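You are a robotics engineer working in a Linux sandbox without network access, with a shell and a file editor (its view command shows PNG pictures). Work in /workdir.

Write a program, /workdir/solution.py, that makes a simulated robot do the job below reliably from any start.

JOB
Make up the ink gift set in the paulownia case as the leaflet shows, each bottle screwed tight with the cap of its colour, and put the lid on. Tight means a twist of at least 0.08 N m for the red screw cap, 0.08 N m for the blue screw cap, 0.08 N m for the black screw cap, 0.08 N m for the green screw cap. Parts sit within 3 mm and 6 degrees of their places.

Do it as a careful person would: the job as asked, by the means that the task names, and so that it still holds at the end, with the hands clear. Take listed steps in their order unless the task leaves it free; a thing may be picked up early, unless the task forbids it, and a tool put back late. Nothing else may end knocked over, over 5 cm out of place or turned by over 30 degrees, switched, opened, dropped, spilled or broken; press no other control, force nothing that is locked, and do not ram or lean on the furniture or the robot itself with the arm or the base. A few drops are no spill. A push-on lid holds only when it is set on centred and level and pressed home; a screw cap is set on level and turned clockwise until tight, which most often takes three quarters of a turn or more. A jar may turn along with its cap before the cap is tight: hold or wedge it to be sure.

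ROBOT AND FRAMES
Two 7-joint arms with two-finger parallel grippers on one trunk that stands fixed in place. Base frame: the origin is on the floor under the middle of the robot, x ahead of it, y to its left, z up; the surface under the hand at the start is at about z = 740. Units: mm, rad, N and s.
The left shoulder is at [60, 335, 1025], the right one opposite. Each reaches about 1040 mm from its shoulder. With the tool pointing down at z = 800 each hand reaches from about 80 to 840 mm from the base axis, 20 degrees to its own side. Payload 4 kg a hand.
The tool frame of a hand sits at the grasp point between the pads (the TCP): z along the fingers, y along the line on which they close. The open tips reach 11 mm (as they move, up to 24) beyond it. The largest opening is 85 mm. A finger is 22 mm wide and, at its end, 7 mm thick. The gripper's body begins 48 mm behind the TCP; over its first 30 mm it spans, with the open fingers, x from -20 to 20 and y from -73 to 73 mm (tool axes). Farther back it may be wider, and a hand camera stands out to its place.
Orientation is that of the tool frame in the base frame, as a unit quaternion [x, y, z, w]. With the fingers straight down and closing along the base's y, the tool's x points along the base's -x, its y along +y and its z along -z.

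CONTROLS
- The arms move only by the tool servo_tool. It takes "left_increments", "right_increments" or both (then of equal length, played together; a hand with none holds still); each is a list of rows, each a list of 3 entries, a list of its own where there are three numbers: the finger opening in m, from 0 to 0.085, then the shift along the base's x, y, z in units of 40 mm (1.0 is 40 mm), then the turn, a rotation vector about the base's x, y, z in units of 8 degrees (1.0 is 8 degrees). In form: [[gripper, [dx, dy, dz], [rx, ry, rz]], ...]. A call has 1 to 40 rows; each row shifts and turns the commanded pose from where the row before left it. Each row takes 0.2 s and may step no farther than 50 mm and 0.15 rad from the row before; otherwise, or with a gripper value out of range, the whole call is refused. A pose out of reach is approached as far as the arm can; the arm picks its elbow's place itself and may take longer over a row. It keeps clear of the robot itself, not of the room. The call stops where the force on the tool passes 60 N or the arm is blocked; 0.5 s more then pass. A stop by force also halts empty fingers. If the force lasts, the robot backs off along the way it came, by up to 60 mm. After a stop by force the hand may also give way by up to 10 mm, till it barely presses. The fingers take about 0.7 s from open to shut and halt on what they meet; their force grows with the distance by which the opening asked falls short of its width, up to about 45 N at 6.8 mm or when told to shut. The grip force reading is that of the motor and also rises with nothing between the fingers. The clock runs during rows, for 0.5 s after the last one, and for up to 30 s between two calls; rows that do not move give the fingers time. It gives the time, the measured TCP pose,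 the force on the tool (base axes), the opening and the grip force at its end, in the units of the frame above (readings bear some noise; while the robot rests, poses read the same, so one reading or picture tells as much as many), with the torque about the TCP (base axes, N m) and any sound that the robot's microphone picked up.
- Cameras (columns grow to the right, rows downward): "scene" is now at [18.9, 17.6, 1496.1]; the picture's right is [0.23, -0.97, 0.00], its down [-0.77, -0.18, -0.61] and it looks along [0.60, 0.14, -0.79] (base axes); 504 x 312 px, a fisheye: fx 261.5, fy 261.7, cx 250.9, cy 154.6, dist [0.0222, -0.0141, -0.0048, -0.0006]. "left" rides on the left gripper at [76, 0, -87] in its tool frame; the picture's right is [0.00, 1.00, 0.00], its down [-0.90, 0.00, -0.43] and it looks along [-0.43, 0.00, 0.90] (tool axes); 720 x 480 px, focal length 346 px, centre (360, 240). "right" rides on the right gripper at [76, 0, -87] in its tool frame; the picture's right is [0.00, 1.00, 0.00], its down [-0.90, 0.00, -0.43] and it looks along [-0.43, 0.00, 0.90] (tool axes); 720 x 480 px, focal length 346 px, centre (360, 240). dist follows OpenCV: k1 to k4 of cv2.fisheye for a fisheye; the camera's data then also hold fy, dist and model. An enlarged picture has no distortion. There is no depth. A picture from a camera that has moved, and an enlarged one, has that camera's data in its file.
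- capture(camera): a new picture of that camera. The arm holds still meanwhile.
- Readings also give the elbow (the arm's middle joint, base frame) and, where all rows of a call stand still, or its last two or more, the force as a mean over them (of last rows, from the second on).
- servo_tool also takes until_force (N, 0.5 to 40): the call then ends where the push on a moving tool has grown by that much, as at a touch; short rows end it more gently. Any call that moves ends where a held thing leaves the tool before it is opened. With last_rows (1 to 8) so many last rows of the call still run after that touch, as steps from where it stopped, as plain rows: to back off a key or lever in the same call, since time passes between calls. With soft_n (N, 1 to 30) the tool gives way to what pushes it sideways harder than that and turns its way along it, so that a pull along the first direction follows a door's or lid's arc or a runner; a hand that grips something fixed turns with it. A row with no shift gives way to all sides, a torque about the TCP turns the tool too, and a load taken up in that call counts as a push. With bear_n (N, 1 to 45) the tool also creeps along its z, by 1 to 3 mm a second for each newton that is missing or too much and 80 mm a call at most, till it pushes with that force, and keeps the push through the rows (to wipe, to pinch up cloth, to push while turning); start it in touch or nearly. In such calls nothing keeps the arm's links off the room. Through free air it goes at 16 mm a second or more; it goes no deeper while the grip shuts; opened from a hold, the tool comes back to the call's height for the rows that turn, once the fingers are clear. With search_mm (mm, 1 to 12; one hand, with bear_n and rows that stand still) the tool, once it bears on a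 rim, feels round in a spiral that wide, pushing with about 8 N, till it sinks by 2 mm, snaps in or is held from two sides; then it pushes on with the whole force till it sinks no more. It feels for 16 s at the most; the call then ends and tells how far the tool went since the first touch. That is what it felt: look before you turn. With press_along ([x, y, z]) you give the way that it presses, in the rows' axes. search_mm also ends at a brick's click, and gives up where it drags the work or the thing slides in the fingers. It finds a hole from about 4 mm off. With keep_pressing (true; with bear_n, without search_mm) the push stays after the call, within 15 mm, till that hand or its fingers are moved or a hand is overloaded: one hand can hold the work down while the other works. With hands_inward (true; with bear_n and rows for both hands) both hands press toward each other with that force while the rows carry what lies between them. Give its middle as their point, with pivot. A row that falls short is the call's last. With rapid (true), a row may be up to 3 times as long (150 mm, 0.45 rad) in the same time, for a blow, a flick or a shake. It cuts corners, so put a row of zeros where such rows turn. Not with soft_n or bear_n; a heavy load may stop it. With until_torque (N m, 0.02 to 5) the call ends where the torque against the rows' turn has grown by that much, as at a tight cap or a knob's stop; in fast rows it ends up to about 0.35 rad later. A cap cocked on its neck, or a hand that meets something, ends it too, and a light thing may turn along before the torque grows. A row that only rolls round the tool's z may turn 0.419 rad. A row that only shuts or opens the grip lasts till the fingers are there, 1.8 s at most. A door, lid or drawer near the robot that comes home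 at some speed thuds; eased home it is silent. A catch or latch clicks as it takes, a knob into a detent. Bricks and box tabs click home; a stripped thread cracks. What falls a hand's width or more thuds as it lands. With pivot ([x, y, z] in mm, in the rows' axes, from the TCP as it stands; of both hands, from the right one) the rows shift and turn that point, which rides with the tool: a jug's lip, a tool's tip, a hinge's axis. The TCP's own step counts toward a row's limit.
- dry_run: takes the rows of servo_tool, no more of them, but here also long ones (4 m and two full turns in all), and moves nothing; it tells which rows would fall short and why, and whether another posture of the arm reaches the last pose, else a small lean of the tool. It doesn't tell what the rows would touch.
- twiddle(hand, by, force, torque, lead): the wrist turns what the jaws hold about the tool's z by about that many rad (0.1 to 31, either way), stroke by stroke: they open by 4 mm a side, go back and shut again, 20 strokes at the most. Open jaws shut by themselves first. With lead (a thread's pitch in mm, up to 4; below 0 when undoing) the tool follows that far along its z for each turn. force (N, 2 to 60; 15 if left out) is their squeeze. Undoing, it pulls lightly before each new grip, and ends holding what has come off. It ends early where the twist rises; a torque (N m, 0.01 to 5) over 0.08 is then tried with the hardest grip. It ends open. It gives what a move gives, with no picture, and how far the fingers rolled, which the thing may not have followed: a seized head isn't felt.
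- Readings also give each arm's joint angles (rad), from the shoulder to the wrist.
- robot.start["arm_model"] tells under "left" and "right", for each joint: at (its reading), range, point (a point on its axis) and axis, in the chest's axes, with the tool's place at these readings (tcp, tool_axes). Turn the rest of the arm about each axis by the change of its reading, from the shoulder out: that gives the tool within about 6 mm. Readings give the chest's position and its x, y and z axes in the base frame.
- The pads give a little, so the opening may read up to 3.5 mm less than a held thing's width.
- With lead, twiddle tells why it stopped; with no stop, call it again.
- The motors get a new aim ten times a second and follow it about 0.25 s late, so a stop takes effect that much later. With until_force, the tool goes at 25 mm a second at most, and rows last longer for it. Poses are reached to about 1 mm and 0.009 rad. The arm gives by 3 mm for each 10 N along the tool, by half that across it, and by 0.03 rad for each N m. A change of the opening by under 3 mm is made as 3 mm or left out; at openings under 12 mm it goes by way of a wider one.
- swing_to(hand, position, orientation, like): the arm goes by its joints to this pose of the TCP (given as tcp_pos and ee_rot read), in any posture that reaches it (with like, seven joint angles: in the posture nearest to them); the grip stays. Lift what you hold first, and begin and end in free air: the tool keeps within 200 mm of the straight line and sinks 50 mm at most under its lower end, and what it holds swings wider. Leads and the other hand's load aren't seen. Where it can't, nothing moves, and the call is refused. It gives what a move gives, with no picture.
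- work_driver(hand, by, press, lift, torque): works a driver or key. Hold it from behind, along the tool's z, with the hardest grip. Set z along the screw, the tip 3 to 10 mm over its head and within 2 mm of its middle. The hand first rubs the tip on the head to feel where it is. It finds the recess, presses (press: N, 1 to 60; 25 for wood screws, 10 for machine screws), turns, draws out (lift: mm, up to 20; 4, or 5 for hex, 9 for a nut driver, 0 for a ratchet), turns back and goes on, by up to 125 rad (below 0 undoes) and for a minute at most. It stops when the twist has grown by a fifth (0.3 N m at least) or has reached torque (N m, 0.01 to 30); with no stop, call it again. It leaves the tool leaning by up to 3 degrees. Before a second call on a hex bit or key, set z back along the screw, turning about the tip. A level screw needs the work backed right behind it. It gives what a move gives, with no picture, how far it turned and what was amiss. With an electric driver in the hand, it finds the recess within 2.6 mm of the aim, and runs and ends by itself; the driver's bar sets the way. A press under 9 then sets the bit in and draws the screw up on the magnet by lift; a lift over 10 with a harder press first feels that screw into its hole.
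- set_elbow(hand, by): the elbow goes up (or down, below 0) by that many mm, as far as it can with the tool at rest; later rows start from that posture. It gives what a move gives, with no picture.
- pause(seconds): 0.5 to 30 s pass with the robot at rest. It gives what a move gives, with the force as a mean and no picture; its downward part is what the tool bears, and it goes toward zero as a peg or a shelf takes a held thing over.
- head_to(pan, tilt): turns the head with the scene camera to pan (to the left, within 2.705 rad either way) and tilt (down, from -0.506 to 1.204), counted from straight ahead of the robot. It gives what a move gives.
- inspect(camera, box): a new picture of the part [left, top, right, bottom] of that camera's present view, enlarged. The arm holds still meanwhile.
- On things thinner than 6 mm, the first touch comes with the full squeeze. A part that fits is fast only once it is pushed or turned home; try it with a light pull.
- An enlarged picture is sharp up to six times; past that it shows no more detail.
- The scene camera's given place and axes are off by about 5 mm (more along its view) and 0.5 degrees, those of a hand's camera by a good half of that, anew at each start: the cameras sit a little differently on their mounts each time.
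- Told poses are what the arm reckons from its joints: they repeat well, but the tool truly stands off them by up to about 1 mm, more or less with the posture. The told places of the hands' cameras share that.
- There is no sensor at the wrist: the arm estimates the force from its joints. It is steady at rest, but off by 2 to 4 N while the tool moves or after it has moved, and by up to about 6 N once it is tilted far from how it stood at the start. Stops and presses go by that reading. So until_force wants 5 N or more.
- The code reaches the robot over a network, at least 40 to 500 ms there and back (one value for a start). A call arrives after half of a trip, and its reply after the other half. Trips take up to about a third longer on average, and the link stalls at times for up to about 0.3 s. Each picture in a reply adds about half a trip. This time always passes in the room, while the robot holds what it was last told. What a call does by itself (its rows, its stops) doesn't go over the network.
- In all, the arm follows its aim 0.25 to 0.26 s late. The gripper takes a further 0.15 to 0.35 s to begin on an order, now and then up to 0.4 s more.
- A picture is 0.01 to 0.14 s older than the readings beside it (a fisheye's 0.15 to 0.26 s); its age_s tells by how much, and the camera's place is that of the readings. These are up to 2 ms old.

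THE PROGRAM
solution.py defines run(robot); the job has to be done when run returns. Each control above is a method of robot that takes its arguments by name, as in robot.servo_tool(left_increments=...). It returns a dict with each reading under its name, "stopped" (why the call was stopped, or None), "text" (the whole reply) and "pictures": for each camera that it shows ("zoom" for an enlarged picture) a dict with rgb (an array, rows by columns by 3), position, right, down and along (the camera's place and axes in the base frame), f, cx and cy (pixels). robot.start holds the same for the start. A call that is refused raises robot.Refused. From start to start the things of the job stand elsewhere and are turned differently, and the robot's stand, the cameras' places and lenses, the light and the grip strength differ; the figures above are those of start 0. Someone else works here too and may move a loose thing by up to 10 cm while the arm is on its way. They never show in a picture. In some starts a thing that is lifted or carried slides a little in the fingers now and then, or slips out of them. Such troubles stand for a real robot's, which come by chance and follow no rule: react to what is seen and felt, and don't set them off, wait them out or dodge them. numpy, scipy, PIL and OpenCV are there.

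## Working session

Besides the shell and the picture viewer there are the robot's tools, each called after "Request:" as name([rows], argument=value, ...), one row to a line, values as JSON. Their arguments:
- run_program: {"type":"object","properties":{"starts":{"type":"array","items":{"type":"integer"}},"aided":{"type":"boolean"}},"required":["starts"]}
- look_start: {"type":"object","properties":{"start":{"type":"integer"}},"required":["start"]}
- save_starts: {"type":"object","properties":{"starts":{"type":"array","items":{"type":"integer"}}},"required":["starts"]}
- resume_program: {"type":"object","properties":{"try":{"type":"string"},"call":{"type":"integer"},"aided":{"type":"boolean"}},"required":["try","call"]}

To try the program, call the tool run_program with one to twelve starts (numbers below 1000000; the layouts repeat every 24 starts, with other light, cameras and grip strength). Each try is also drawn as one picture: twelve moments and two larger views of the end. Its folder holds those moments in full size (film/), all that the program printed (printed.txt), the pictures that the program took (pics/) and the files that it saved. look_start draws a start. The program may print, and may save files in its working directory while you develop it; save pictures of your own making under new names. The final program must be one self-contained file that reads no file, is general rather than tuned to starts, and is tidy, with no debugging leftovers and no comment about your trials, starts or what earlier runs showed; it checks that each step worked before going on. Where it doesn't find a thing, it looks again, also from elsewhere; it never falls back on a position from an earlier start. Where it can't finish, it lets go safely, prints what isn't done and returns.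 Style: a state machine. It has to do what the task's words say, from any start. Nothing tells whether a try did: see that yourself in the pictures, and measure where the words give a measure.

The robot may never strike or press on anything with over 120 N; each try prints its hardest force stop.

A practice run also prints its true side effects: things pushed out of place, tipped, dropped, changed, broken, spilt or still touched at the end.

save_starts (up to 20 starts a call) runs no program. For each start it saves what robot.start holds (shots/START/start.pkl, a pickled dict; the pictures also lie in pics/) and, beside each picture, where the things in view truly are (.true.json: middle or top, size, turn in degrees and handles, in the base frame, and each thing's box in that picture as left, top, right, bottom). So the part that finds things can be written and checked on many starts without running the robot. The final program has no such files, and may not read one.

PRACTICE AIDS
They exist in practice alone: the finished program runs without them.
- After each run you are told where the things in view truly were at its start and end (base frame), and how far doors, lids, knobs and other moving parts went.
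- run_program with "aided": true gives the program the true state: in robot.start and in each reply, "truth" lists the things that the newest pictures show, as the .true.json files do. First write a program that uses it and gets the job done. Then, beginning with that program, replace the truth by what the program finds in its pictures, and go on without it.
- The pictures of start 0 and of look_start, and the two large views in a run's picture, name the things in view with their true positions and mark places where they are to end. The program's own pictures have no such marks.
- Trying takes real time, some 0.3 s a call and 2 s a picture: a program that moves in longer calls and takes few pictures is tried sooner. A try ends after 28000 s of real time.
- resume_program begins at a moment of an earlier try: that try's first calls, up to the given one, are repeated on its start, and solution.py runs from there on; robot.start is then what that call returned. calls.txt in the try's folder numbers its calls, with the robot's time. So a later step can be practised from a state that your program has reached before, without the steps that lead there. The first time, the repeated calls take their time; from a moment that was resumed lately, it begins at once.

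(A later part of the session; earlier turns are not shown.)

View /workdir/view/scenes0.png

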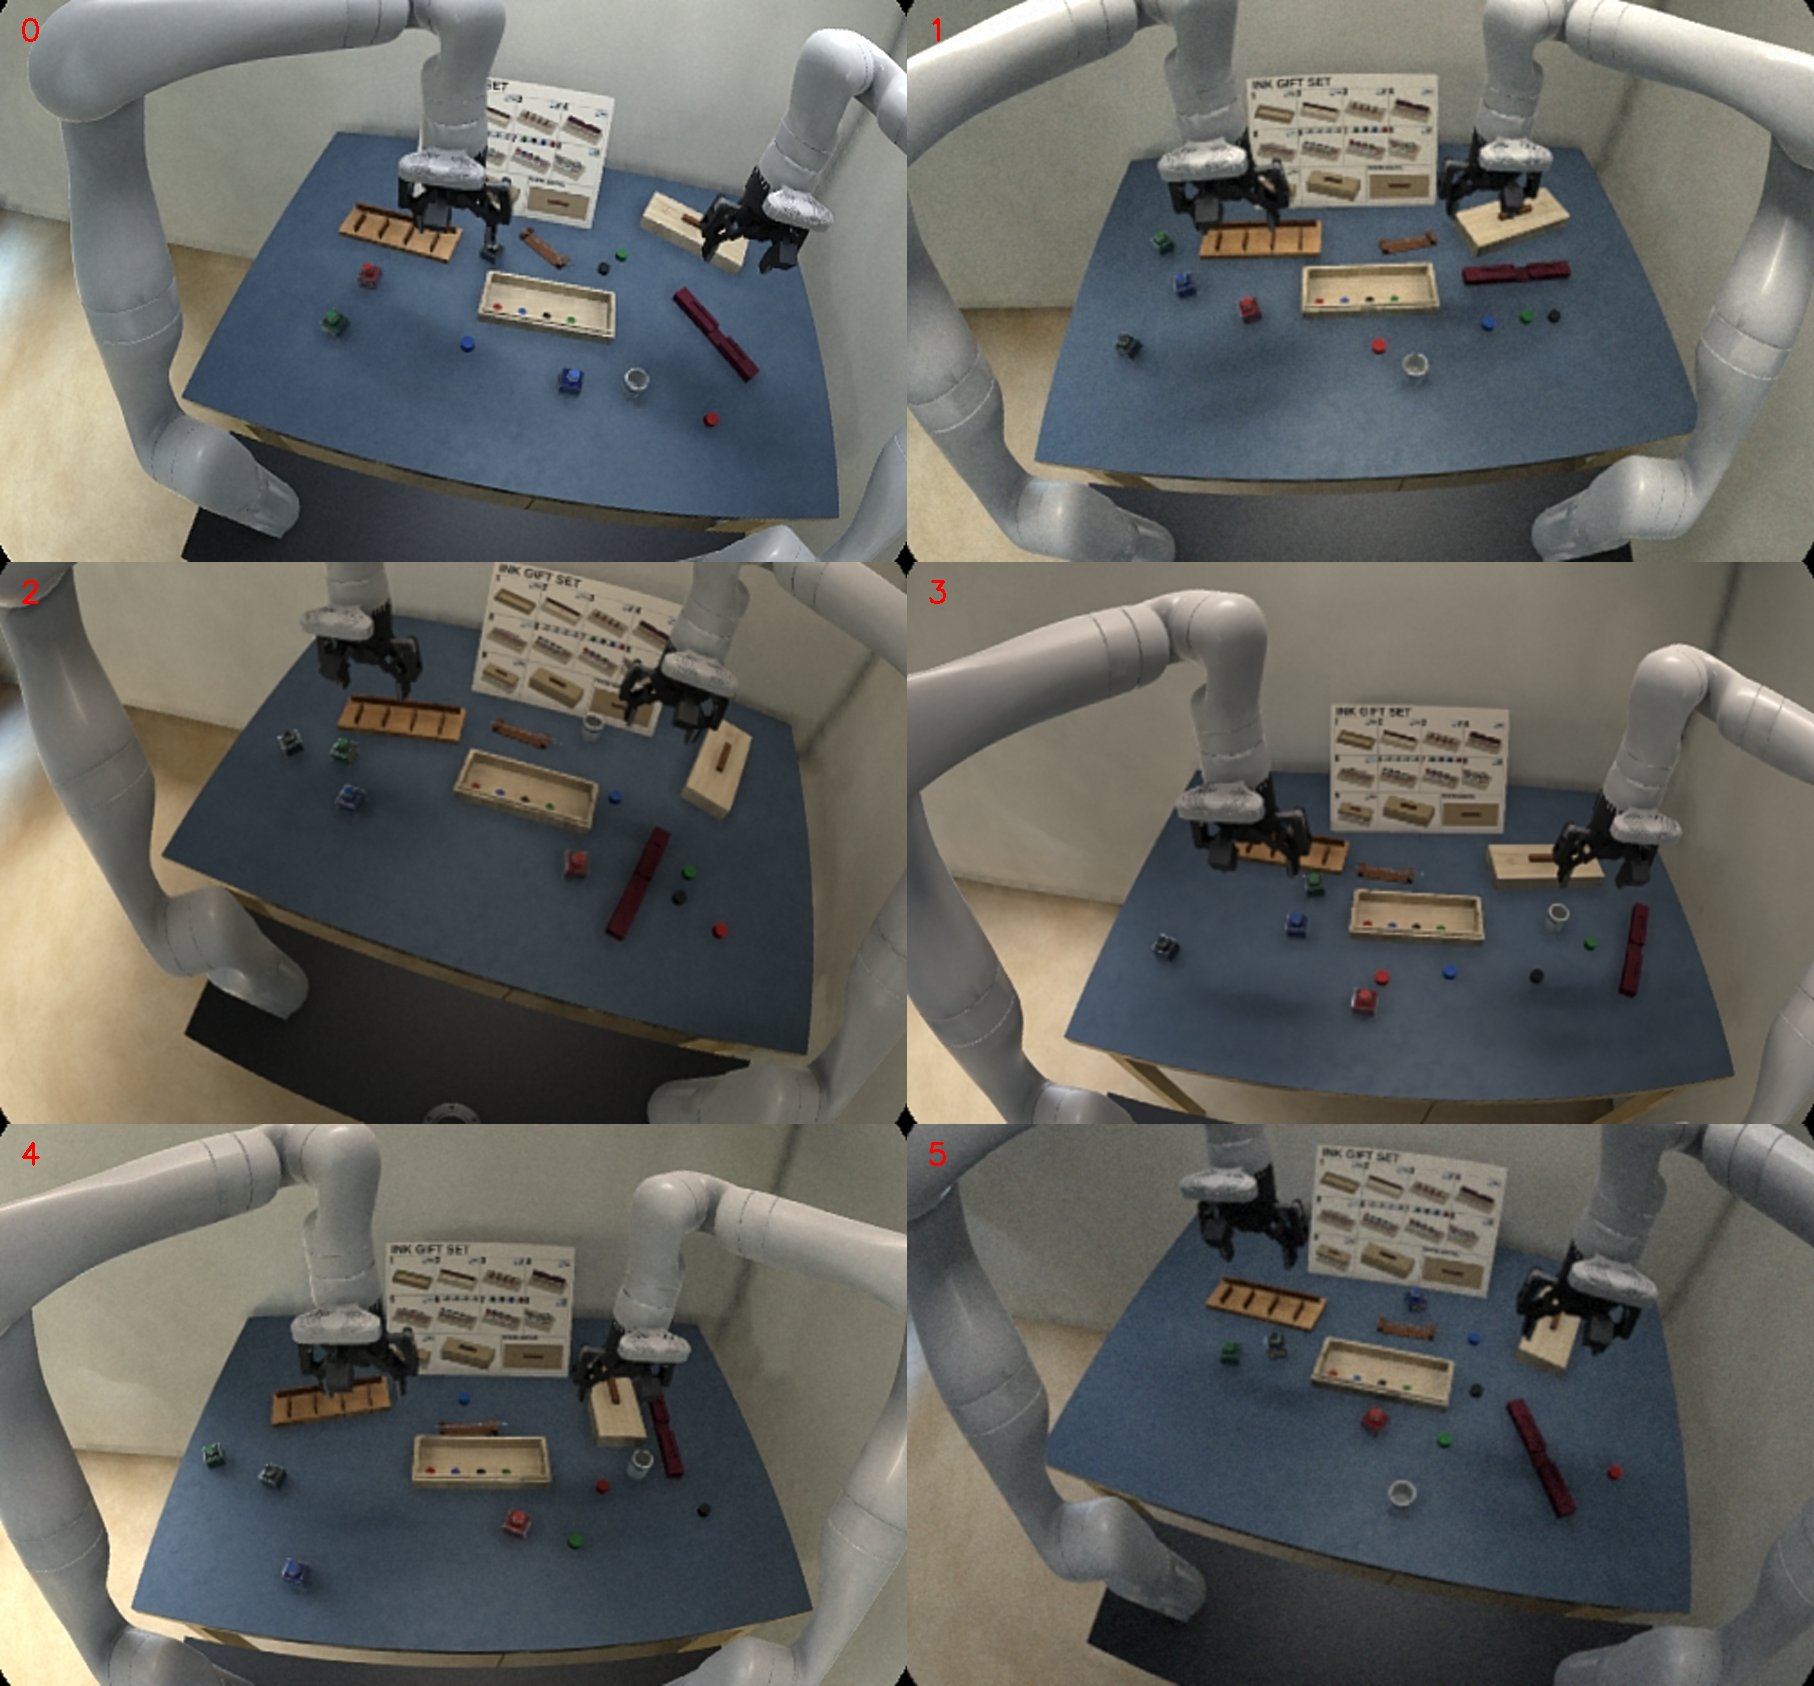

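```bash
cd /workdir; cat > dev/layout.py <<'E'
import pickle, numpy as np, cv2, json
def project(p, P):
    d=P-np.array(p['position']); x=d@np.array(p['right']); y=d@np.array(p['down']); z=d@np.array(p['along'])
    if p.get('model')=='fisheye':
        r=np.hypot(x,y); th=np.arctan2(r,z); k=p['dist']; td=th*(1+k[0]*th**2+k[1]*th**4+k[2]*th**6+k[3]*th**8)
        s=td/np.maximum(r,1e-9); return p['cx']+p['f']*x*s, p['cy']+p['fy']*y*s
    return p['cx']+p['f']*x/z, p['cy']+p['f']*y/z
ims=[]
for s in range(24):
    d=pickle.load(open(f'shots/{s}/start.pkl','rb')); p=d['pictures']['scene']
    X,Y=np.meshgrid(np.arange(1100,200,-3.2),np.arange(750,-750,-3.2),indexing='ij')
    u,v=project(p,np.dstack([X,Y,np.full_like(X,750)]))
    im=cv2.remap(p['rgb'][:,:,::-1].copy(),u.astype('f'),v.astype('f'),cv2.INTER_CUBIC)
    cv2.putText(im,str(s),(10,25),0,0.8,(0,0,255),2); ims.append(im)
cv2.imwrite('view/lay.png',np.vstack([np.hstack(ims[i:i+4]) for i in range(0,24,4)]))
A={}
for s in range(24):
    for t in json.load(open(f'shots/{s}/pics/000_scene.true.json'))['things']:
        A.setdefault(t['name'],[]).append(t['centre']+[t['yaw']]+t['size'])
for k,v in A.items():
    v=np.array(v); print(k,len(v),v.min(0),v.max(0))
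E
python3 dev/layout.py
cat > solution.py <<'E'
import numpy as np
from scipy.spatial.transform import Rotation as Rot
def run(robot):
    st={'r':robot.start}
    def go(**goals):
        r=st['r']; kw={}; n=1; D={}
        for h,(p,R) in goals.items():
            dp=np.array(p,float)-r[h+'_tcp_pos']; dr=(R*Rot.from_quat(r[h+'_ee_rot']).inv()).as_rotvec()
            D[h]=(dp,dr); n=max(n,int(np.ceil(max(np.linalg.norm(dp)/45,np.linalg.norm(dr)/0.14))))
        for h,(dp,dr) in D.items():
            kw[h+'_increments']=[[0.085,list(dp/n/40),list(np.degrees(dr)/n/8)]]*n
        st['r']=robot.servo_tool(**kw); print(st['r']['text']); print(list(st['r']['pictures'].keys()) if st['r'].get('pictures') else None)
    D=Rot.from_quat([0,1,0,0])
    go(left=([400,450,1050],D),right=([400,-450,1050],D))
    r=robot.head_to(pan=0,tilt=0.8); print(r['text'])
    r=robot.capture(camera='scene'); print(r['text'], r.keys())
    r=robot.inspect(camera='scene',box=[190,50,330,160]); print(r['text'])
    print({k:v for k,v in r['pictures']['zoom'].items() if k!='rgb'}, r['pictures']['zoom']['rgb'].shape)
    R=Rot.from_euler('y',-35,degrees=True)*D
    go(right=([680,-20,1060],R))
    r=robot.capture(camera='right')
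    for box in ([120,60,360,220],[300,60,540,220],[120,180,360,340],[300,180,540,340],[120,300,360,460],[300,300,540,460]):
        r=robot.inspect(camera='right',box=box)
        print({k:v for k,v in r['pictures']['zoom'].items() if k!='rgb'}, r['pictures']['zoom']['rgb'].shape)
E
```

```text
long divider 24 [ 674.  176.  763. -115.  244.    5.   30.] [802. 438. 763. -77. 244.   5.  30.]
short divider 90 [618.  88. 763. -25.  48.   5.  30.] [766. 525. 763.  13.  48.   5.  30.]
square red ink bottle 24 [ 376. -111.  765. -166.   43.   43.   51.] [811. 568. 765. 180.  43.  43.  51.]
square blue ink bottle 24 [ 301. -108.  765. -180.   43.   43.   51.] [759. 448. 765. 178.  43.  43.  51.]
square black ink bottle 24 [ 408.   40.  765. -163.   43.   43.   51.] [842. 544. 765. 165.  43.  43.  51.]
square green ink bottle 24 [ 353.   65.  765. -169.   43.   43.   51.] [692. 584. 765. 177.  43.  43.  51.]
porcelain rinse cup 24 [ 277. -367.  764. -179.   42.   41.   48.] [794.  38. 764. 169.  42.  41.  48.]
flocked pen bed 24 [ 326. -518.  752. -151.  238.   33.   24.] [ 634. -168.  752.  165.  238.   33.   24.]
gift glass pen 24 [ 642. -150.  757. -127.   10.   10.  158.] [745. 108. 757. -57.  10.  10. 158.]
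paulownia case lid 24 [ 674. -515.  766. -156.  260.  104.   52.] [ 842. -213.  766.  146.  260.  104.   52.]
red screw cap 24 [ 369. -472.  748. -175.   25.   25.   16.] [702.  41. 748. 170.  25.  25.  16.]
blue screw cap 24 [ 342. -380.  748. -162.   25.   25.   16.] [806. 270. 748. 148.  25.  25.  16.]
black screw cap 24 [ 329. -503.  748. -157.   25.   25.   16.] [789.  96. 748. 178.  25.  25.  16.]
green screw cap 6 [ 509. -294.  748. -172.   25.   25.   16.] [740.  76. 748.  92.  25.  25.  16.]
```

View /workdir/view/lay.png

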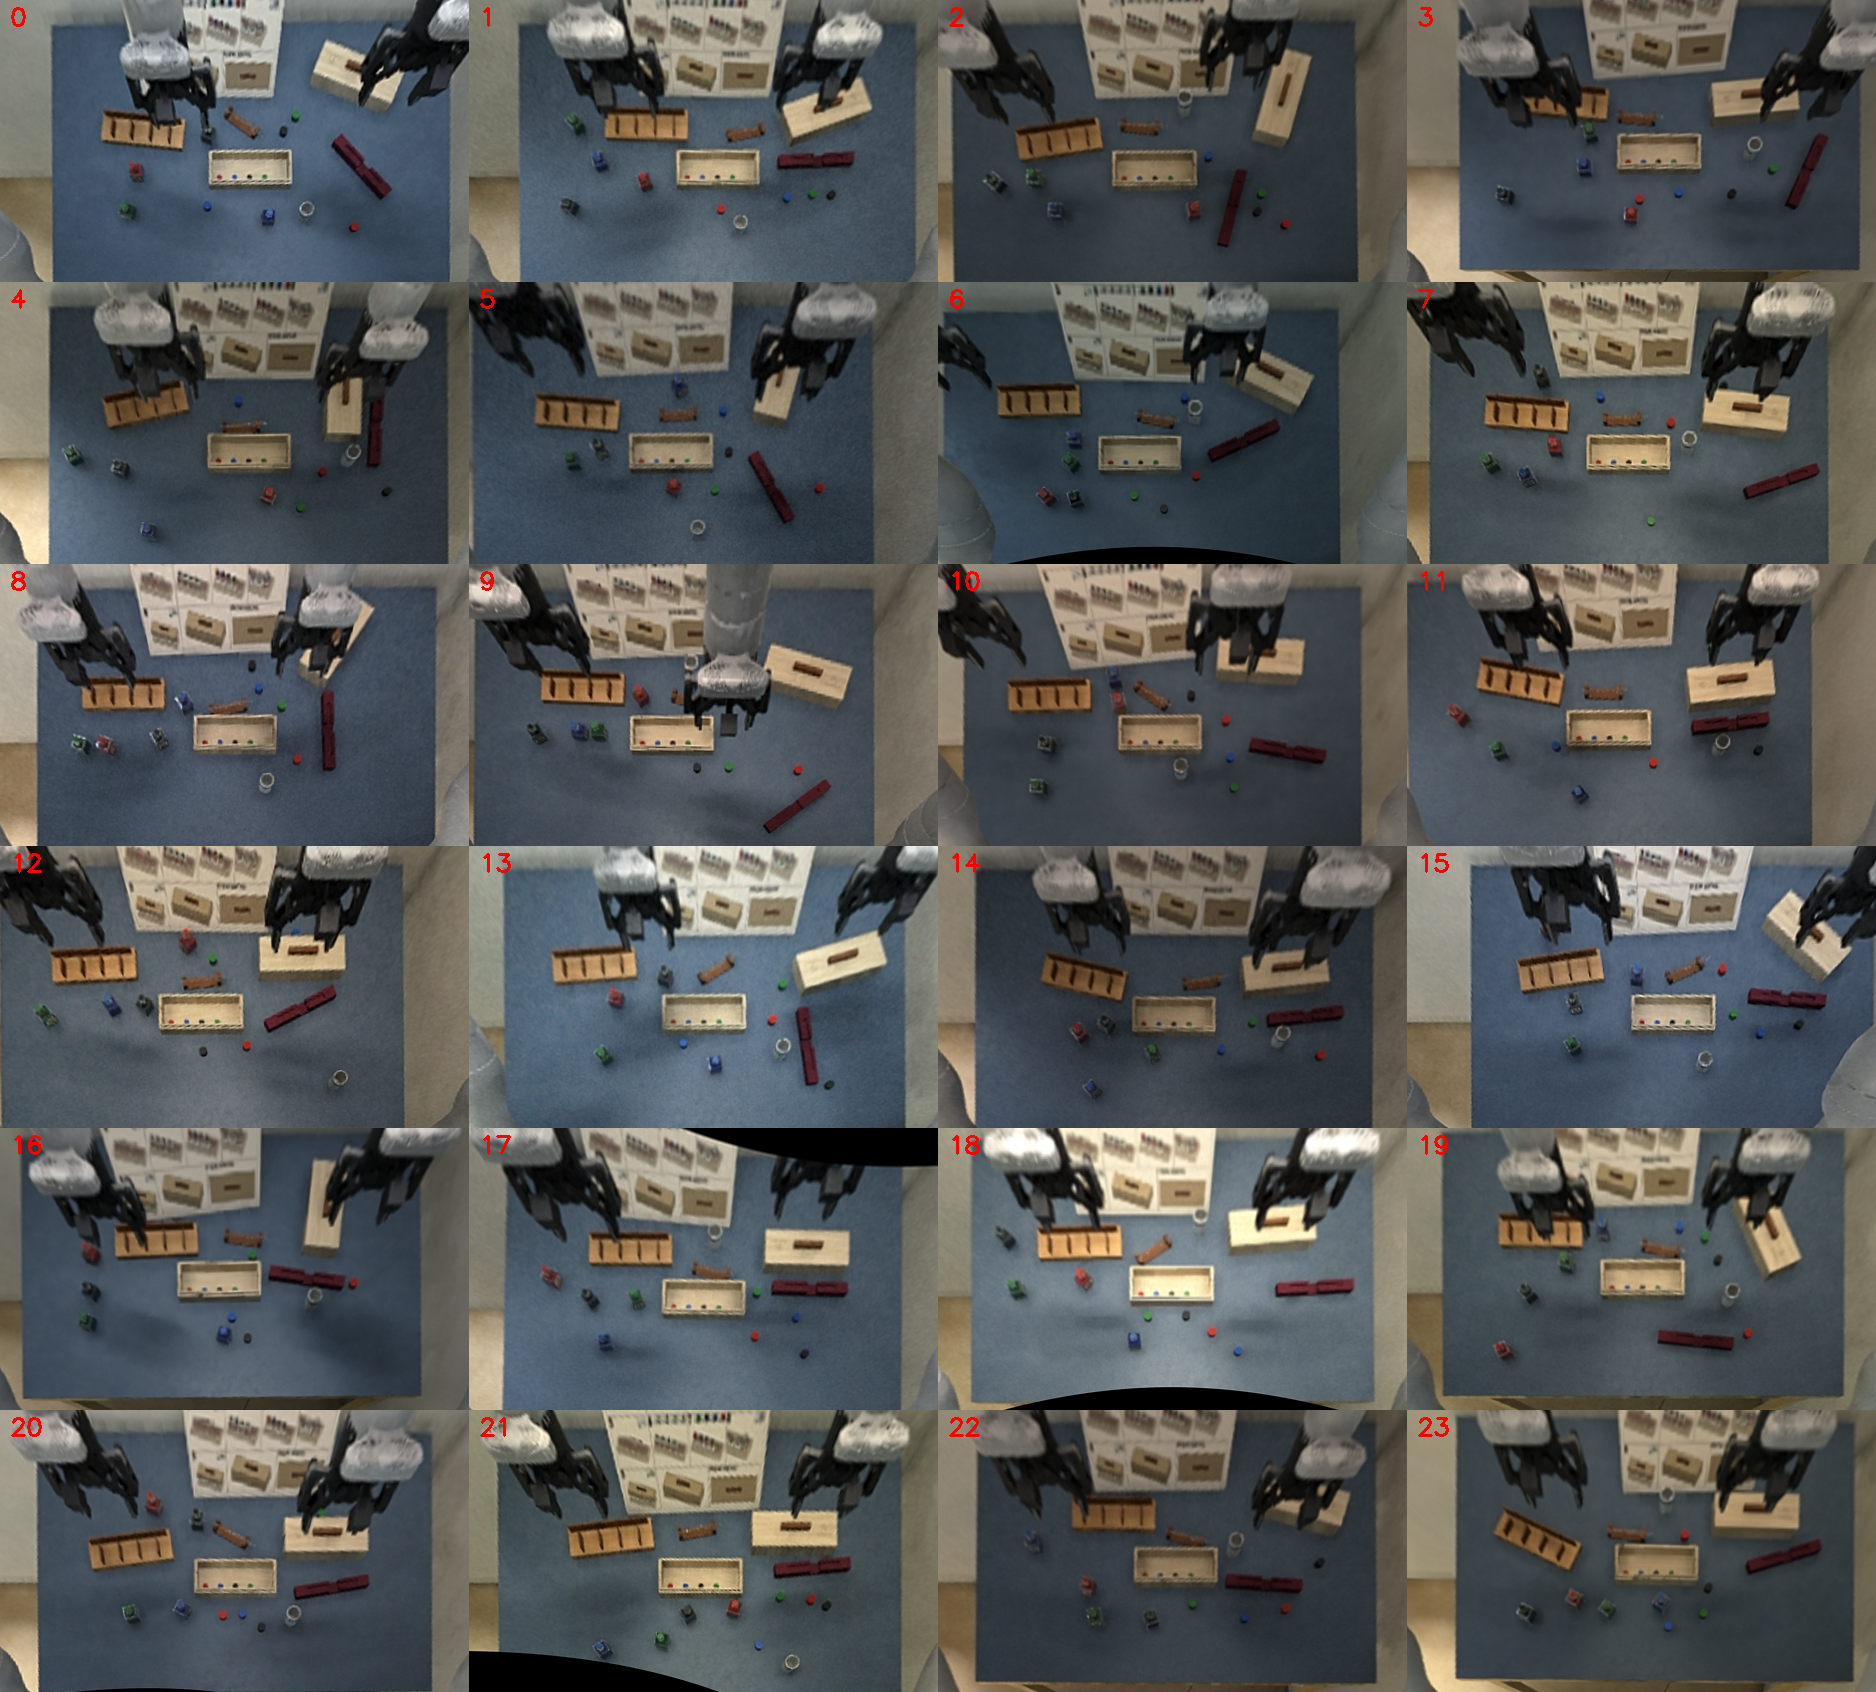

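Request:
run_program(starts=[1], aided=true)

```text
start 1: the program ran to its end; ended at 10 s after 12 calls; force stops 0; side effects: none; picture: runs/004_start1/film.png
truly, at the start (base frame, mm): long divider middle [728.0, 176.0, 763.0], turned -92.0 degrees; short divider middle [687.0, 268.0, 763.0], turned -2.0 degrees; short divider middle [685.0, 208.0, 763.0], turned -2.0 degrees; short divider middle [683.0, 148.0, 763.0], turned -2.0 degrees; short divider middle [682.0, 88.0, 763.0], turned -2.0 degrees; square red ink bottle middle [509.0, 182.0, 765.0], turned 111.0 degrees; square blue ink bottle middle [573.0, 325.0, 765.0], turned 19.0 degrees; square black ink bottle middle [433.0, 422.0, 765.0], turned -115.0 degrees; square green ink bottle middle [692.0, 401.0, 765.0], turned 130.0 degrees; porcelain rinse cup middle [369.0, -119.0, 764.0], turned -15.0 degrees; flocked pen bed middle [581.0, -364.0, 752.0], turned -88.0 degrees; gift glass pen middle [680.0, -150.0, 757.0], turned -79.0 degrees; paulownia case lid middle [728.0, -389.0, 766.0], turned -70.0 degrees; red screw cap middle [428.0, -61.0, 748.0], turned -61.0 degrees; blue screw cap middle [465.0, -275.0, 748.0], turned -73.0 degrees; black screw cap middle [474.0, -418.0, 748.0], turned 140.0 degrees
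truly, at the end (base frame, mm): long divider middle [728.0, 176.0, 763.0], turned -92.0 degrees; short divider middle [687.0, 268.0, 763.0], turned -2.0 degrees; short divider middle [685.0, 208.0, 763.0], turned -2.0 degrees; short divider middle [683.0, 148.0, 763.0], turned -2.0 degrees; short divider middle [682.0, 88.0, 763.0], turned -2.0 degrees; square red ink bottle middle [509.0, 182.0, 765.0], turned 111.0 degrees; square blue ink bottle middle [573.0, 325.0, 765.0], turned 19.0 degrees; square black ink bottle middle [433.0, 422.0, 765.0], turned -115.0 degrees; square green ink bottle middle [692.0, 401.0, 765.0], turned 130.0 degrees; porcelain rinse cup middle [369.0, -119.0, 764.0], turned -15.0 degrees; flocked pen bed middle [581.0, -364.0, 752.0], turned -88.0 degrees; gift glass pen middle [680.0, -150.0, 757.0], turned -79.0 degrees; paulownia case lid middle [728.0, -389.0, 766.0], turned -70.0 degrees; red screw cap middle [428.0, -61.0, 748.0], turned -61.0 degrees; blue screw cap middle [465.0, -275.0, 748.0], turned -73.0 degrees; black screw cap middle [474.0, -418.0, 748.0], turned 140.0 degrees
e+00]), 'down': array([-7.175e-01, -1.000e-04, -6.966e-01]), 'along': array([ 6.966e-01,  1.000e-04, -7.175e-01]), 'f': 871.5, 'cx': 217.4, 'cy': 431.8, 'age_s': 0.215} (504, 504, 3)
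clock: 8.2
left_tcp_pos: [400.2, 450.4, 1050.0]
left_ee_rot: [-0.002, 1.0, 0.0, 0.0]
left_ft_force: [-0.1, 0.1, -1.0]
left_wrist_torque: [-0.05, -0.07, -0.03]
left_opening: 85.1
left_grasp_force: 0.0
left_joint angles: [-1.293, 0.389, -1.314, 1.672, 0.384, 1.381, 3.06]
left_elbow: [92.9, 480.9, 1416.3]
right_tcp_pos: [680.1, -20.8, 1060.0]
right_ee_rot: [-0.001, 0.954, 0.0, 0.3]
right_ft_force: [0.1, -1.6, -0.1]
right_wrist_torque: [0.02, -0.11, 0.2]
right_opening: 85.1
right_grasp_force: 0.1
right_joint angles: [0.199, 0.726, -0.86, 1.166, 1.073, 1.154, 2.025]
right_elbow: [331.9, -282.8, 1343.2]
right joints allow a turn about the tool's z of: [6.283, -1.047]
chest position: [-0.1, -0.0, 1024.7]
chest axes: [[1.0, 0.0, 0.0], [0.0, 1.0, 0.0], [0.0, 0.0, 1.0]]
head pan, tilt: [0.0, 0.799]
None
{'position': array([ 567.7,  -21.4, 1087.4]), 'right': array([-9.0e-04,  1.0e+00, -1.5e-03]), 'down': array([0.4928, 0.0017, 0.8702]), 'along': array([ 8.702e-01,  1.000e-04, -4.928e-01]), 'f': 1037.9, 'cx': 720.0, 'cy': 540.0, 'age_s': 0.072} (480, 720, 3)
{'position': array([ 567.7,  -21.4, 1087.3]), 'right': array([-9.0e-04,  1.0e+00, -1.5e-03]), 'down': array([0.4929, 0.0017, 0.8701]), 'along': array([ 0.8701, -0.    , -0.4929]), 'f': 1037.9, 'cx': 180.0, 'cy': 540.0, 'age_s': 0.078} (480, 720, 3)
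{'position': array([ 567.7,  -21.5, 1087.3]), 'right': array([-8.0e-04,  1.0e+00, -1.6e-03]), 'down': array([0.4929, 0.0018, 0.8701]), 'along': array([ 0.8701, -0.    , -0.4929]), 'f': 1037.9, 'cx': 720.0, 'cy': 180.0, 'age_s': 0.084} (480, 720, 3)
{'position': array([ 567.7,  -21.5, 1087.3]), 'right': array([-9.0e-04,  1.0e+00, -1.6e-03]), 'down': array([0.4929, 0.0017, 0.8701]), 'along': array([ 0.8701, -0.    , -0.4929]), 'f': 1037.9, 'cx': 180.0, 'cy': 180.0, 'age_s': 0.1} (480, 720, 3)
{'position': array([ 567.7,  -21.5, 1087.3]), 'right': array([-8.0e-04,  1.0e+00, -1.6e-03]), 'down': array([0.493 , 0.0018, 0.8701]), 'along': array([ 8.701e-01, -1.000e-04, -4.930e-01]), 'f': 1037.9, 'cx': 720.0, 'cy': -180.0, 'age_s': 0.082} (480, 720, 3)
{'position': array([ 567.7,  -21.5, 1087.3]), 'right': array([-9.0e-04,  1.0e+00, -1.6e-03]), 'down': array([0.493 , 0.0017, 0.8701]), 'along': array([ 0.8701, -0.    , -0.493 ]), 'f': 1037.9, 'cx': 180.0, 'cy': -180.0, 'age_s': 0.078} (480, 720, 3)
```

```bash
cd /workdir; ls runs/004_start1 runs/004_start1/pics; cat runs/004_start1/calls.txt | cut -c1-200; head -c 1500 runs/004_start1/printed.txt; python3 -c "
import cv2,glob,numpy as np
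fs=sorted(glob.glob('runs/004_start1/pics/*zoom*.png'))[-6:]
print(fs)
C=np.zeros((1200,1260,3),np.uint8)
for f,(x,y) in zip(fs,[(0,0),(540,0),(0,360),(540,360),(0,720),(540,720)]): C[y:y+480,x:x+720]=cv2.imread(f)
cv2.imwrite('view/leaf.png',C[::-1,::-1])
"
```

```text
runs/004_start1:
calls.txt
film
film.png
pics
printed.txt
solution.py

runs/004_start1/pics:
000_left.json
000_left.png
000_right.json
000_right.png
000_scene.json
000_scene.png
003_scene.json
003_scene.png
004_zoom.json
004_zoom.png
006_right.json
006_right.png
007_zoom.json
007_zoom.png
008_zoom.json
008_zoom.png
009_zoom.json
009_zoom.png
010_zoom.json
010_zoom.png
012_zoom.json
012_zoom.png
013_zoom.json
013_zoom.png
1 2.7 s servo_tool
2 3.9 s head_to
3 4.1 s capture
4 4.3 s inspect
5 8.2 s servo_tool
6 8.3 s capture
7 8.6 s inspect
8 8.8 s inspect
9 9.1 s inspect
10 9.3 s inspect
11 9.6 s inspect
12 9.8 s inspect
clock: 2.7
left_tcp_pos: [400.2, 451.2, 1049.8]
left_ee_rot: [-0.002, 1.0, -0.001, 0.0]
left_ft_force: [-0.1, -0.2, -0.5]
left_wrist_torque: [-0.05, -0.07, -0.04]
left_opening: 85.1
left_grasp_force: 0.1
left_joint angles: [-1.297, 0.391, -1.318, 1.672, 0.384, 1.381, 3.061]
left_elbow: [92.0, 482.1, 1416.1]
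right_tcp_pos: [400.1, -450.7, 1049.9]
right_ee_rot: [0.0, 1.0, 0.001, 0.001]
right_ft_force: [-1.2, -1.1, -0.8]
right_wrist_torque: [0.08, -0.26, 0.15]
right_opening: 85.1
right_grasp_force: 0.0
right_joint angles: [-1.299, 0.393, -1.321, 1.672, 0.384, 1.381, 3.061]
right_elbow: [92.3, -482.1, 1415.9]
left joints allow a turn about the tool's z of: [0.698, -6.283]
right joints allow a turn about the tool's z of: [6.283, -0.698]
chest position: [-0.1, -0.0, 1024.7]
chest axes: [[1.0, 0.0, 0.0], [0.0, 1.0, 0.0], [0.0, 0.0, 1.0]]
head pan, tilt: [-0.04, 0.922]
None
clock: 3.9
left_tcp_pos: [400.2, 450.5, 1050.0]
left_ee_rot: [-0.002, 1.0, 0.0, 0.0]
left_ft_force: [0.3, -0.2, -0.4]
left_wrist_torque: [-0.04, -0.04, -0.03]
left_opening: 85.1
left_grasp_force: 0.0
left_joint angles: [-1.293, 0.389, -1.316, 1.672, 0.384, 1.381, 3.06]
left_elbow: [92.9, 480.9, 1416.3]
right_tcp_pos: [400.2, -450.3, 1050.2]
right_ee_rot: [0.001, 1.0, 0.0, 0.0]
right_ft_force: [-1.1, -1.3, -0.8]
right_wrist_torque: [0.1, -0.24, 0.12]
right_opening: 85.1
right_grasp_force: 0.0
right_joint angles: [-1.295, 0.391, -1.319, 1.672, 0.384, 1.382, 3.06]
right_elbow: [92.0, -481.0, 1415.9]
chest position: [['runs/004_start1/pics/007_zoom.png', 'runs/004_start1/pics/008_zoom.png', 'runs/004_start1/pics/009_zoom.png', 'runs/004_start1/pics/010_zoom.png', 'runs/004_start1/pics/012_zoom.png', 'runs/004_start1/pics/013_zoom.png']
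```

View /workdir/view/leaf.png

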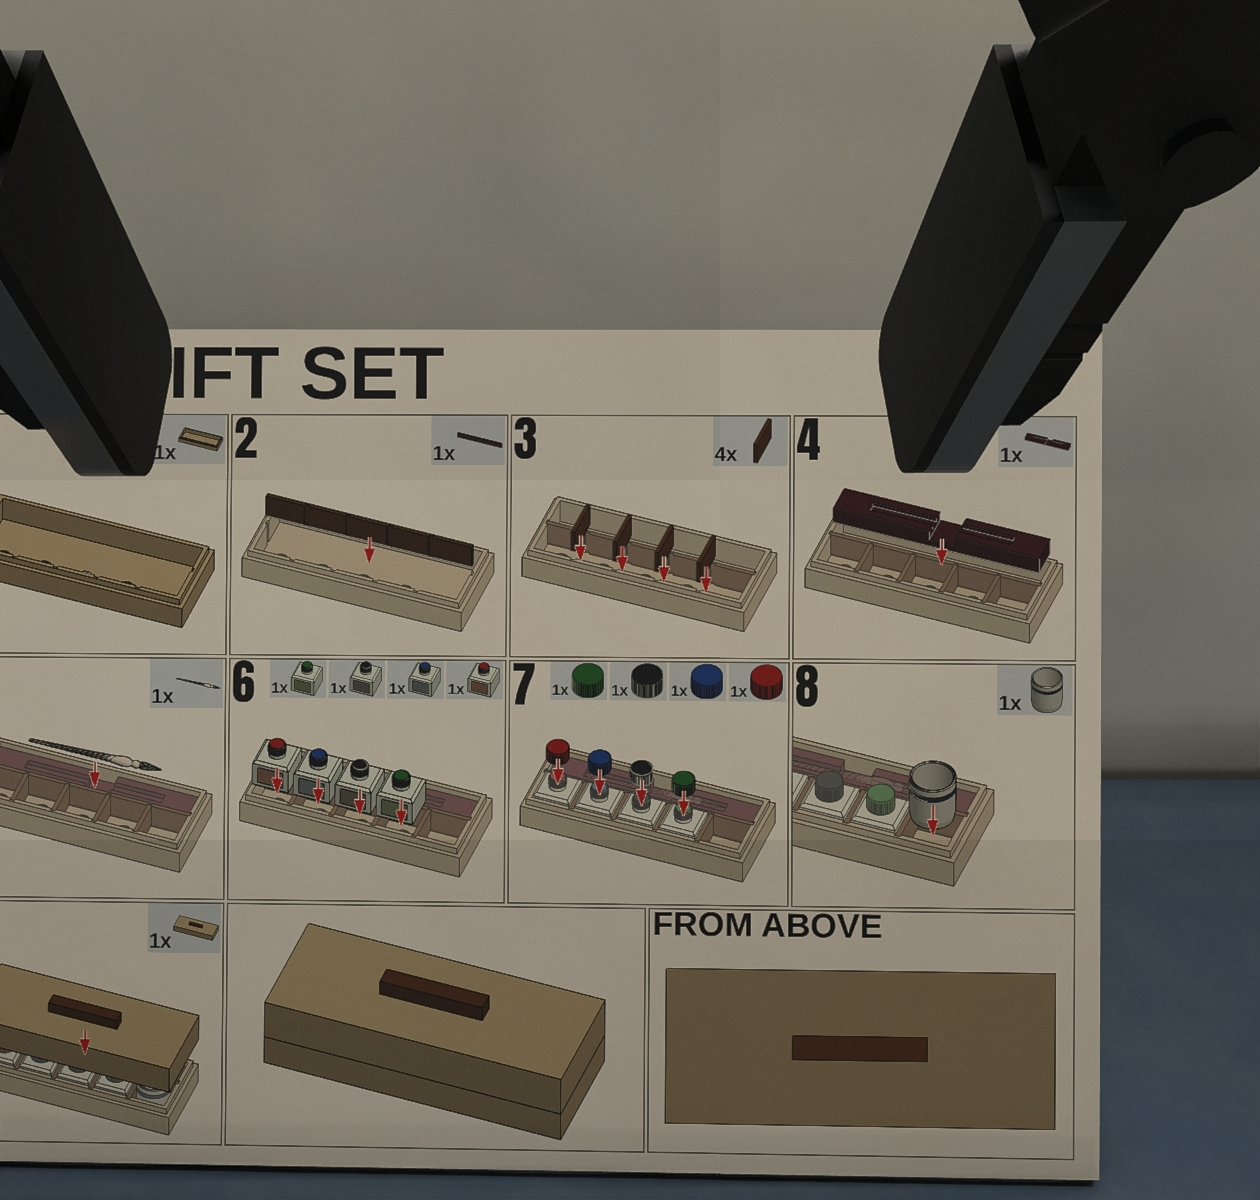

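View /workdir/runs/004_start1/film.png

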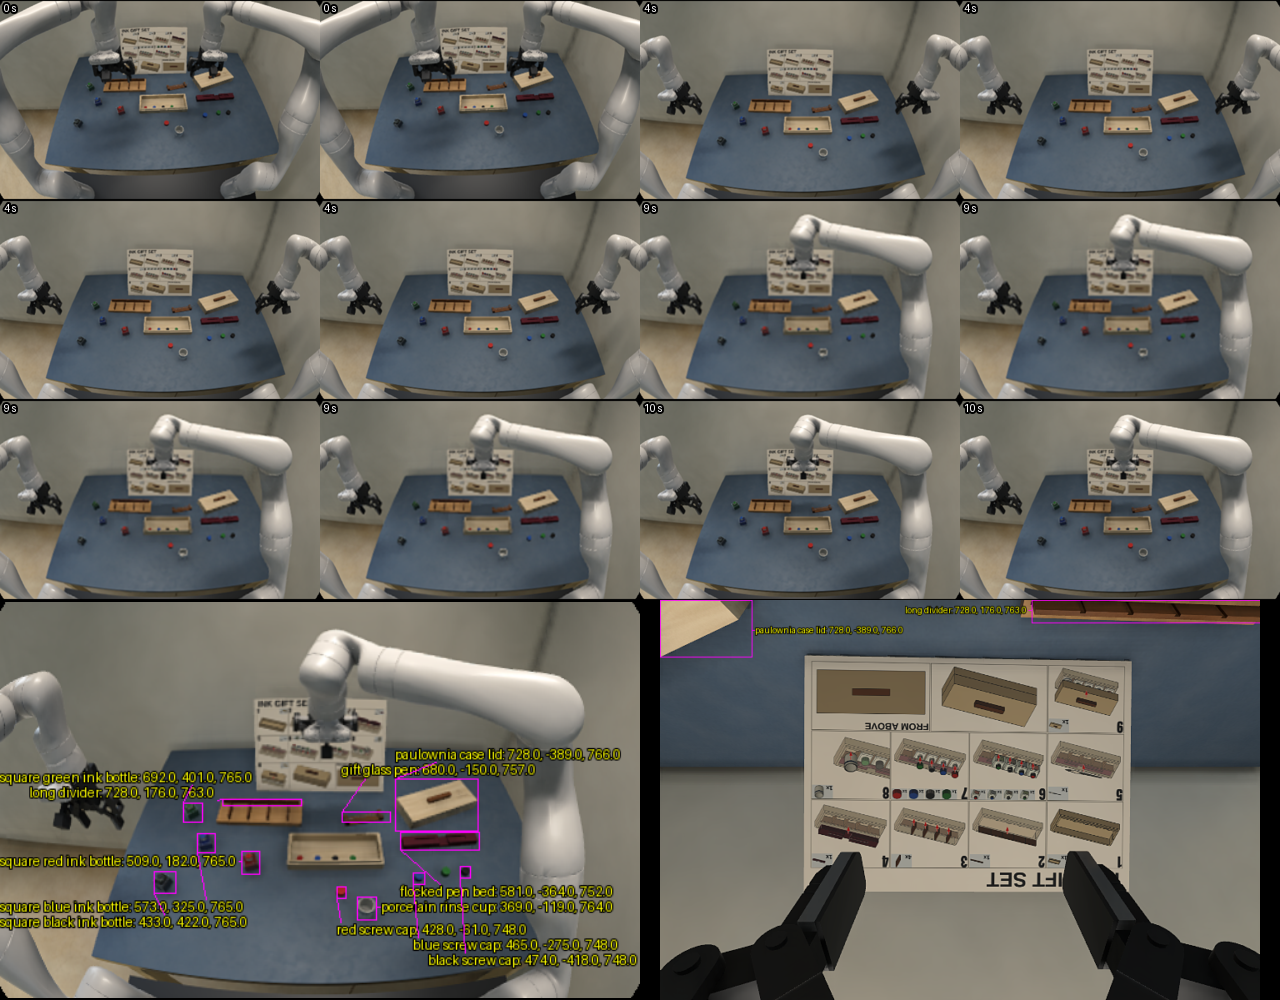

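```bash
cd /workdir; cat > dev/base_explore.py <<'E'
import numpy as np
from scipy.spatial.transform import Rotation as Rot
D=Rot.from_quat([0,1,0,0])
def ori(yaw=0,pitch=0):
    return Rot.from_euler('z',yaw,degrees=True)*Rot.from_euler('y',pitch,degrees=True)*D
class X:
    def __init__(s,robot): s.robot=robot; s.r=robot.start; s.g={'left':.085,'right':.085}
    def go(s,**goals):
        r=s.r; kw={}; n=1; Dd={}
        for h,(p,R) in goals.items():
            dp=np.array(p,float)-r[h+'_tcp_pos']; dr=(R*Rot.from_quat(r[h+'_ee_rot']).inv()).as_rotvec()
            Dd[h]=(dp,dr); n=max(n,int(np.ceil(max(np.linalg.norm(dp)/45,np.linalg.norm(dr)/0.14))))
        for h,(dp,dr) in Dd.items():
            kw[h+'_increments']=[[s.g[h],list(dp/n/40),list(np.degrees(dr)/n/8)]]*n+[[s.g[h],[0,0,0],[0,0,0]]]*2
        s.r=s.robot.servo_tool(**kw)
        for h in goals: print(h,s.r['stopped'],s.r[h+'_tcp_pos'],s.r[h+'_joint angles'])
    def view(s,h,target,dist,yaw=0,pitch=0):
        R=ori(yaw,pitch); along=R.apply([-0.4305,0,0.9026])
        p=np.array(target)-along*dist-R.apply([76,0,-87])
        assert p[2]>815,p
        s.go(**{h:(p,R)})
    def zoom(s,h,k,du=0,dv=0):
        s.robot.inspect(camera=h,box=[int(360+du-360/k),int(240+dv-240/k),int(360+du+360/k),int(240+dv+240/k)])
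E
cat dev/base_explore.py > solution.py; cat >> solution.py <<'E'
def run(robot):
    x=X(robot)
    x.go(left=([400,450,1050],D),right=([680,10,1090],ori(0,-35)))
    r=robot.capture(camera='right')
    for box in ([400,100,520,180],[310,100,430,180],[130,170,250,250],[310,170,430,250]):
        r=robot.inspect(camera='right',box=box)
    x.view('right',[570,-45,760],300,0,25.5); robot.capture(camera='right'); x.zoom('right',4,-70); x.zoom('right',4,70)
    x.view('right',[570,-45,760],250,-90,0); robot.capture(camera='right'); x.zoom('right',2,0,-60)
    x.view('right',[680,-150,757],250,-90,0); x.zoom('right',2)
    x.view('right',[680,-150,757],250,0,25.5); x.zoom('right',2.8)
    x.view('right',[680,-150,757],270,0,-25); x.zoom('right',2.8)
    x.view('right',[581,-364,757],270,0,25.5); x.zoom('right',2.2)
    x.view('right',[581,-364,757],270,0,-25); x.zoom('right',2.2)
    x.view('right',[728,-389,766],300,0,-20); x.zoom('right',2)
    x.view('right',[465,-275,748],250,-60,-20); x.zoom('right',6)
    x.view('right',[369,-119,764],250,-90,-10); x.zoom('right',4)
    x.go(right=([400,-450,1050],D))
    x.view('left',[509,182,765],250,21,25.5); x.zoom('left',4)
    x.view('left',[509,182,765],280,21,-30); x.zoom('left',4)
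    x.view('left',[509,182,765],280,111,-30); x.zoom('left',4)
    x.view('left',[509,182,765],250,201,0); x.zoom('left',4)
    x.view('left',[509,182,765],250,291,0); x.zoom('left',4)
    x.view('left',[509,182,765],250,180,0)
    x.view('left',[700,176,763],280,88,-10); x.zoom('left',1.5)
    x.view('left',[700,176,763],280,0,25.5); x.zoom('left',2)
    x.view('left',[700,176,763],280,0,-20); x.zoom('left',2)
E
```

```text
(no output)
```

Request:
run_program(starts=[1], aided=true)

```text
start 1: the program ran to its end; ended at 66 s after 47 calls; force stops 0; side effects: none; picture: runs/005_start1/film.png
truly, at the start (base frame, mm): long divider middle [728.0, 176.0, 763.0], turned -92.0 degrees; short divider middle [687.0, 268.0, 763.0], turned -2.0 degrees; short divider middle [685.0, 208.0, 763.0], turned -2.0 degrees; short divider middle [683.0, 148.0, 763.0], turned -2.0 degrees; short divider middle [682.0, 88.0, 763.0], turned -2.0 degrees; square red ink bottle middle [509.0, 182.0, 765.0], turned 111.0 degrees; square blue ink bottle middle [573.0, 325.0, 765.0], turned 19.0 degrees; square black ink bottle middle [433.0, 422.0, 765.0], turned -115.0 degrees; square green ink bottle middle [692.0, 401.0, 765.0], turned 130.0 degrees; porcelain rinse cup middle [369.0, -119.0, 764.0], turned -15.0 degrees; flocked pen bed middle [581.0, -364.0, 752.0], turned -88.0 degrees; gift glass pen middle [680.0, -150.0, 757.0], turned -79.0 degrees; paulownia case lid middle [728.0, -389.0, 766.0], turned -70.0 degrees; red screw cap middle [428.0, -61.0, 748.0], turned -61.0 degrees; blue screw cap middle [465.0, -275.0, 748.0], turned -73.0 degrees; black screw cap middle [474.0, -418.0, 748.0], turned 140.0 degrees
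truly, at the end (base frame, mm): long divider middle [728.0, 176.0, 763.0], turned -92.0 degrees; short divider middle [687.0, 268.0, 763.0], turned -2.0 degrees; short divider middle [685.0, 208.0, 763.0], turned -2.0 degrees; short divider middle [683.0, 148.0, 763.0], turned -2.0 degrees; short divider middle [682.0, 88.0, 763.0], turned -2.0 degrees; square red ink bottle middle [509.0, 182.0, 765.0], turned 111.0 degrees; square blue ink bottle middle [573.0, 325.0, 765.0], turned 19.0 degrees; square black ink bottle middle [433.0, 422.0, 765.0], turned -115.0 degrees; square green ink bottle middle [692.0, 401.0, 765.0], turned 130.0 degrees; porcelain rinse cup middle [369.0, -119.0, 764.0], turned -15.0 degrees; flocked pen bed middle [581.0, -364.0, 752.0], turned -88.0 degrees; gift glass pen middle [680.0, -150.0, 757.0], turned -79.0 degrees; paulownia case lid middle [728.0, -389.0, 766.0], turned -70.0 degrees; red screw cap middle [428.0, -61.0, 748.0], turned -61.0 degrees; blue screw cap middle [465.0, -275.0, 748.0], turned -73.0 degrees; black screw cap middle [474.0, -418.0, 748.0], turned 140.0 degrees
left None [400.4, 450.8, 1049.8] [-1.293, 0.393, -1.319, 1.672, 0.387, 1.382, 3.056]
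right None [679.9, 10.0, 1090.1] [0.361, 0.702, -0.66, 1.009, 0.916, 1.189, 2.128]
right None [621.3, -31.8, 983.8] [0.421, 1.18, -0.728, 0.108, 0.607, 2.035, 2.613]
right None [569.3, -13.7, 898.7] [0.319, 0.867, -0.522, 1.101, 0.408, 1.265, 0.763]
right None [680.0, -118.9, 895.3] [0.164, 1.014, -0.499, 0.784, 0.422, 1.417, 1.054]
right None [693.7, -133.4, 895.2] [0.232, 1.337, -0.597, 0.021, 0.443, 1.955, 2.0]
right None [577.7, -149.5, 882.6] [0.113, 0.574, -0.464, 1.847, 0.937, 0.552, 1.915]
right None [612.1, -364.3, 915.4] [-0.201, 1.166, -0.721, 0.534, 0.585, 2.002, 2.988]
right None [478.0, -364.0, 881.8] [-0.86, 0.478, -0.972, 2.265, 1.279, 0.393, 2.002]
right None [615.3, -389.0, 920.1] [-0.789, 0.792, -1.136, 1.677, 0.993, 0.901, 2.491]
right None [426.4, -208.2, 868.2] [0.454, 0.463, -0.195, 2.009, 0.618, 0.822, 1.002]
right None [369.2, -63.5, 893.9] [0.634, 0.508, -0.239, 1.749, 0.267, 1.042, 0.567]
right None [400.3, -450.1, 1050.3] [-1.325, 0.572, -1.573, 1.67, 0.574, 1.489, 2.841]
left None [538.1, 193.7, 902.8] [-0.201, 1.012, -0.864, 1.079, 0.374, 1.611, 2.255]
left None [394.9, 138.4, 886.3] [0.62, 0.379, -0.368, 2.22, 1.077, 0.745, 0.934]
left None [551.9, 68.4, 886.7] [0.604, 1.101, -0.117, 0.674, 0.37, 1.827, 0.536]
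left None [539.2, 193.5, 903.4] [0.339, 0.578, 0.103, 1.545, -0.066, 1.023, -0.585]
left None [497.0, 211.0, 903.2] [0.613, 0.518, 0.513, 1.719, -0.293, 0.981, -1.925]
left None [540.7, 181.9, 903.2] [0.304, 0.592, 0.007, 1.517, 0.002, 1.038, -0.298]
left None [697.6, 103.6, 918.7] [0.377, 1.147, -0.223, 0.36, 0.363, 1.716, 1.168]
left None [705.1, 123.3, 921.8] [0.316, 1.267, -0.295, 0.065, 0.323, 1.904, 1.67]
left None [602.0, 176.4, 904.3] [0.012, 0.593, -0.499, 1.681, 0.661, 0.698, 2.283]
```

```bash
cd /workdir; cat > dev/mont.py <<'E'
import sys,cv2,glob,numpy as np,os
# usage: mont.py out cols scale files...
out,cols,sc=sys.argv[1],int(sys.argv[2]),float(sys.argv[3]); fs=sys.argv[4:]
ims=[]
for f in fs:
    im=cv2.imread(f)
    if os.environ.get('FLIP'): im=im[::-1,::-1].copy()
    if os.environ.get('GAMMA'): im=(255*(im/255.)**float(os.environ['GAMMA'])).astype(np.uint8)
    W,H=int(720*sc),int(480*sc); k=min(W/im.shape[1],H/im.shape[0])
    im=cv2.resize(im,None,fx=k,fy=k,interpolation=cv2.INTER_AREA if k<1 else cv2.INTER_CUBIC)[:H,:W]
    c=np.zeros((H,W,3),np.uint8); c[:im.shape[0],:im.shape[1]]=im
    cv2.putText(c,os.path.basename(f)[:-4],(4,14),0,0.5,(0,255,255),1); ims.append(c)
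while len(ims)%cols: ims.append(ims[0]*0)
cv2.imwrite(out,np.vstack([np.hstack(ims[i:i+cols]) for i in range(0,len(ims),cols)]))
E
ls runs/005_start1/pics/*.png | xargs -n1 basename | tr '\n' ' '; F=($(ls runs/005_start1/pics/*.png | tail -n +4)); FLIP=1 python3 dev/mont.py view/a.png 2 0.9 ${F[@]:1:4};  GAMMA=0.8 python3 dev/mont.py view/b.png 2 1 ${F[@]:6:2} ${F[@]:9:4}
```

```text
000_left.png 000_right.png 000_scene.png 002_right.png 003_zoom.png 004_zoom.png 005_zoom.png 006_zoom.png 009_right.png 010_zoom.png 011_zoom.png 013_right.png 014_zoom.png 017_zoom.png 019_zoom.png 022_zoom.png 024_zoom.png 027_zoom.png 029_zoom.png 032_zoom.png 034_zoom.png 038_zoom.png 041_zoom.png 043_zoom.png 046_zoom.png 048_zoom.png 052_zoom.png 055_zoom.png 057_zoom.png 
```

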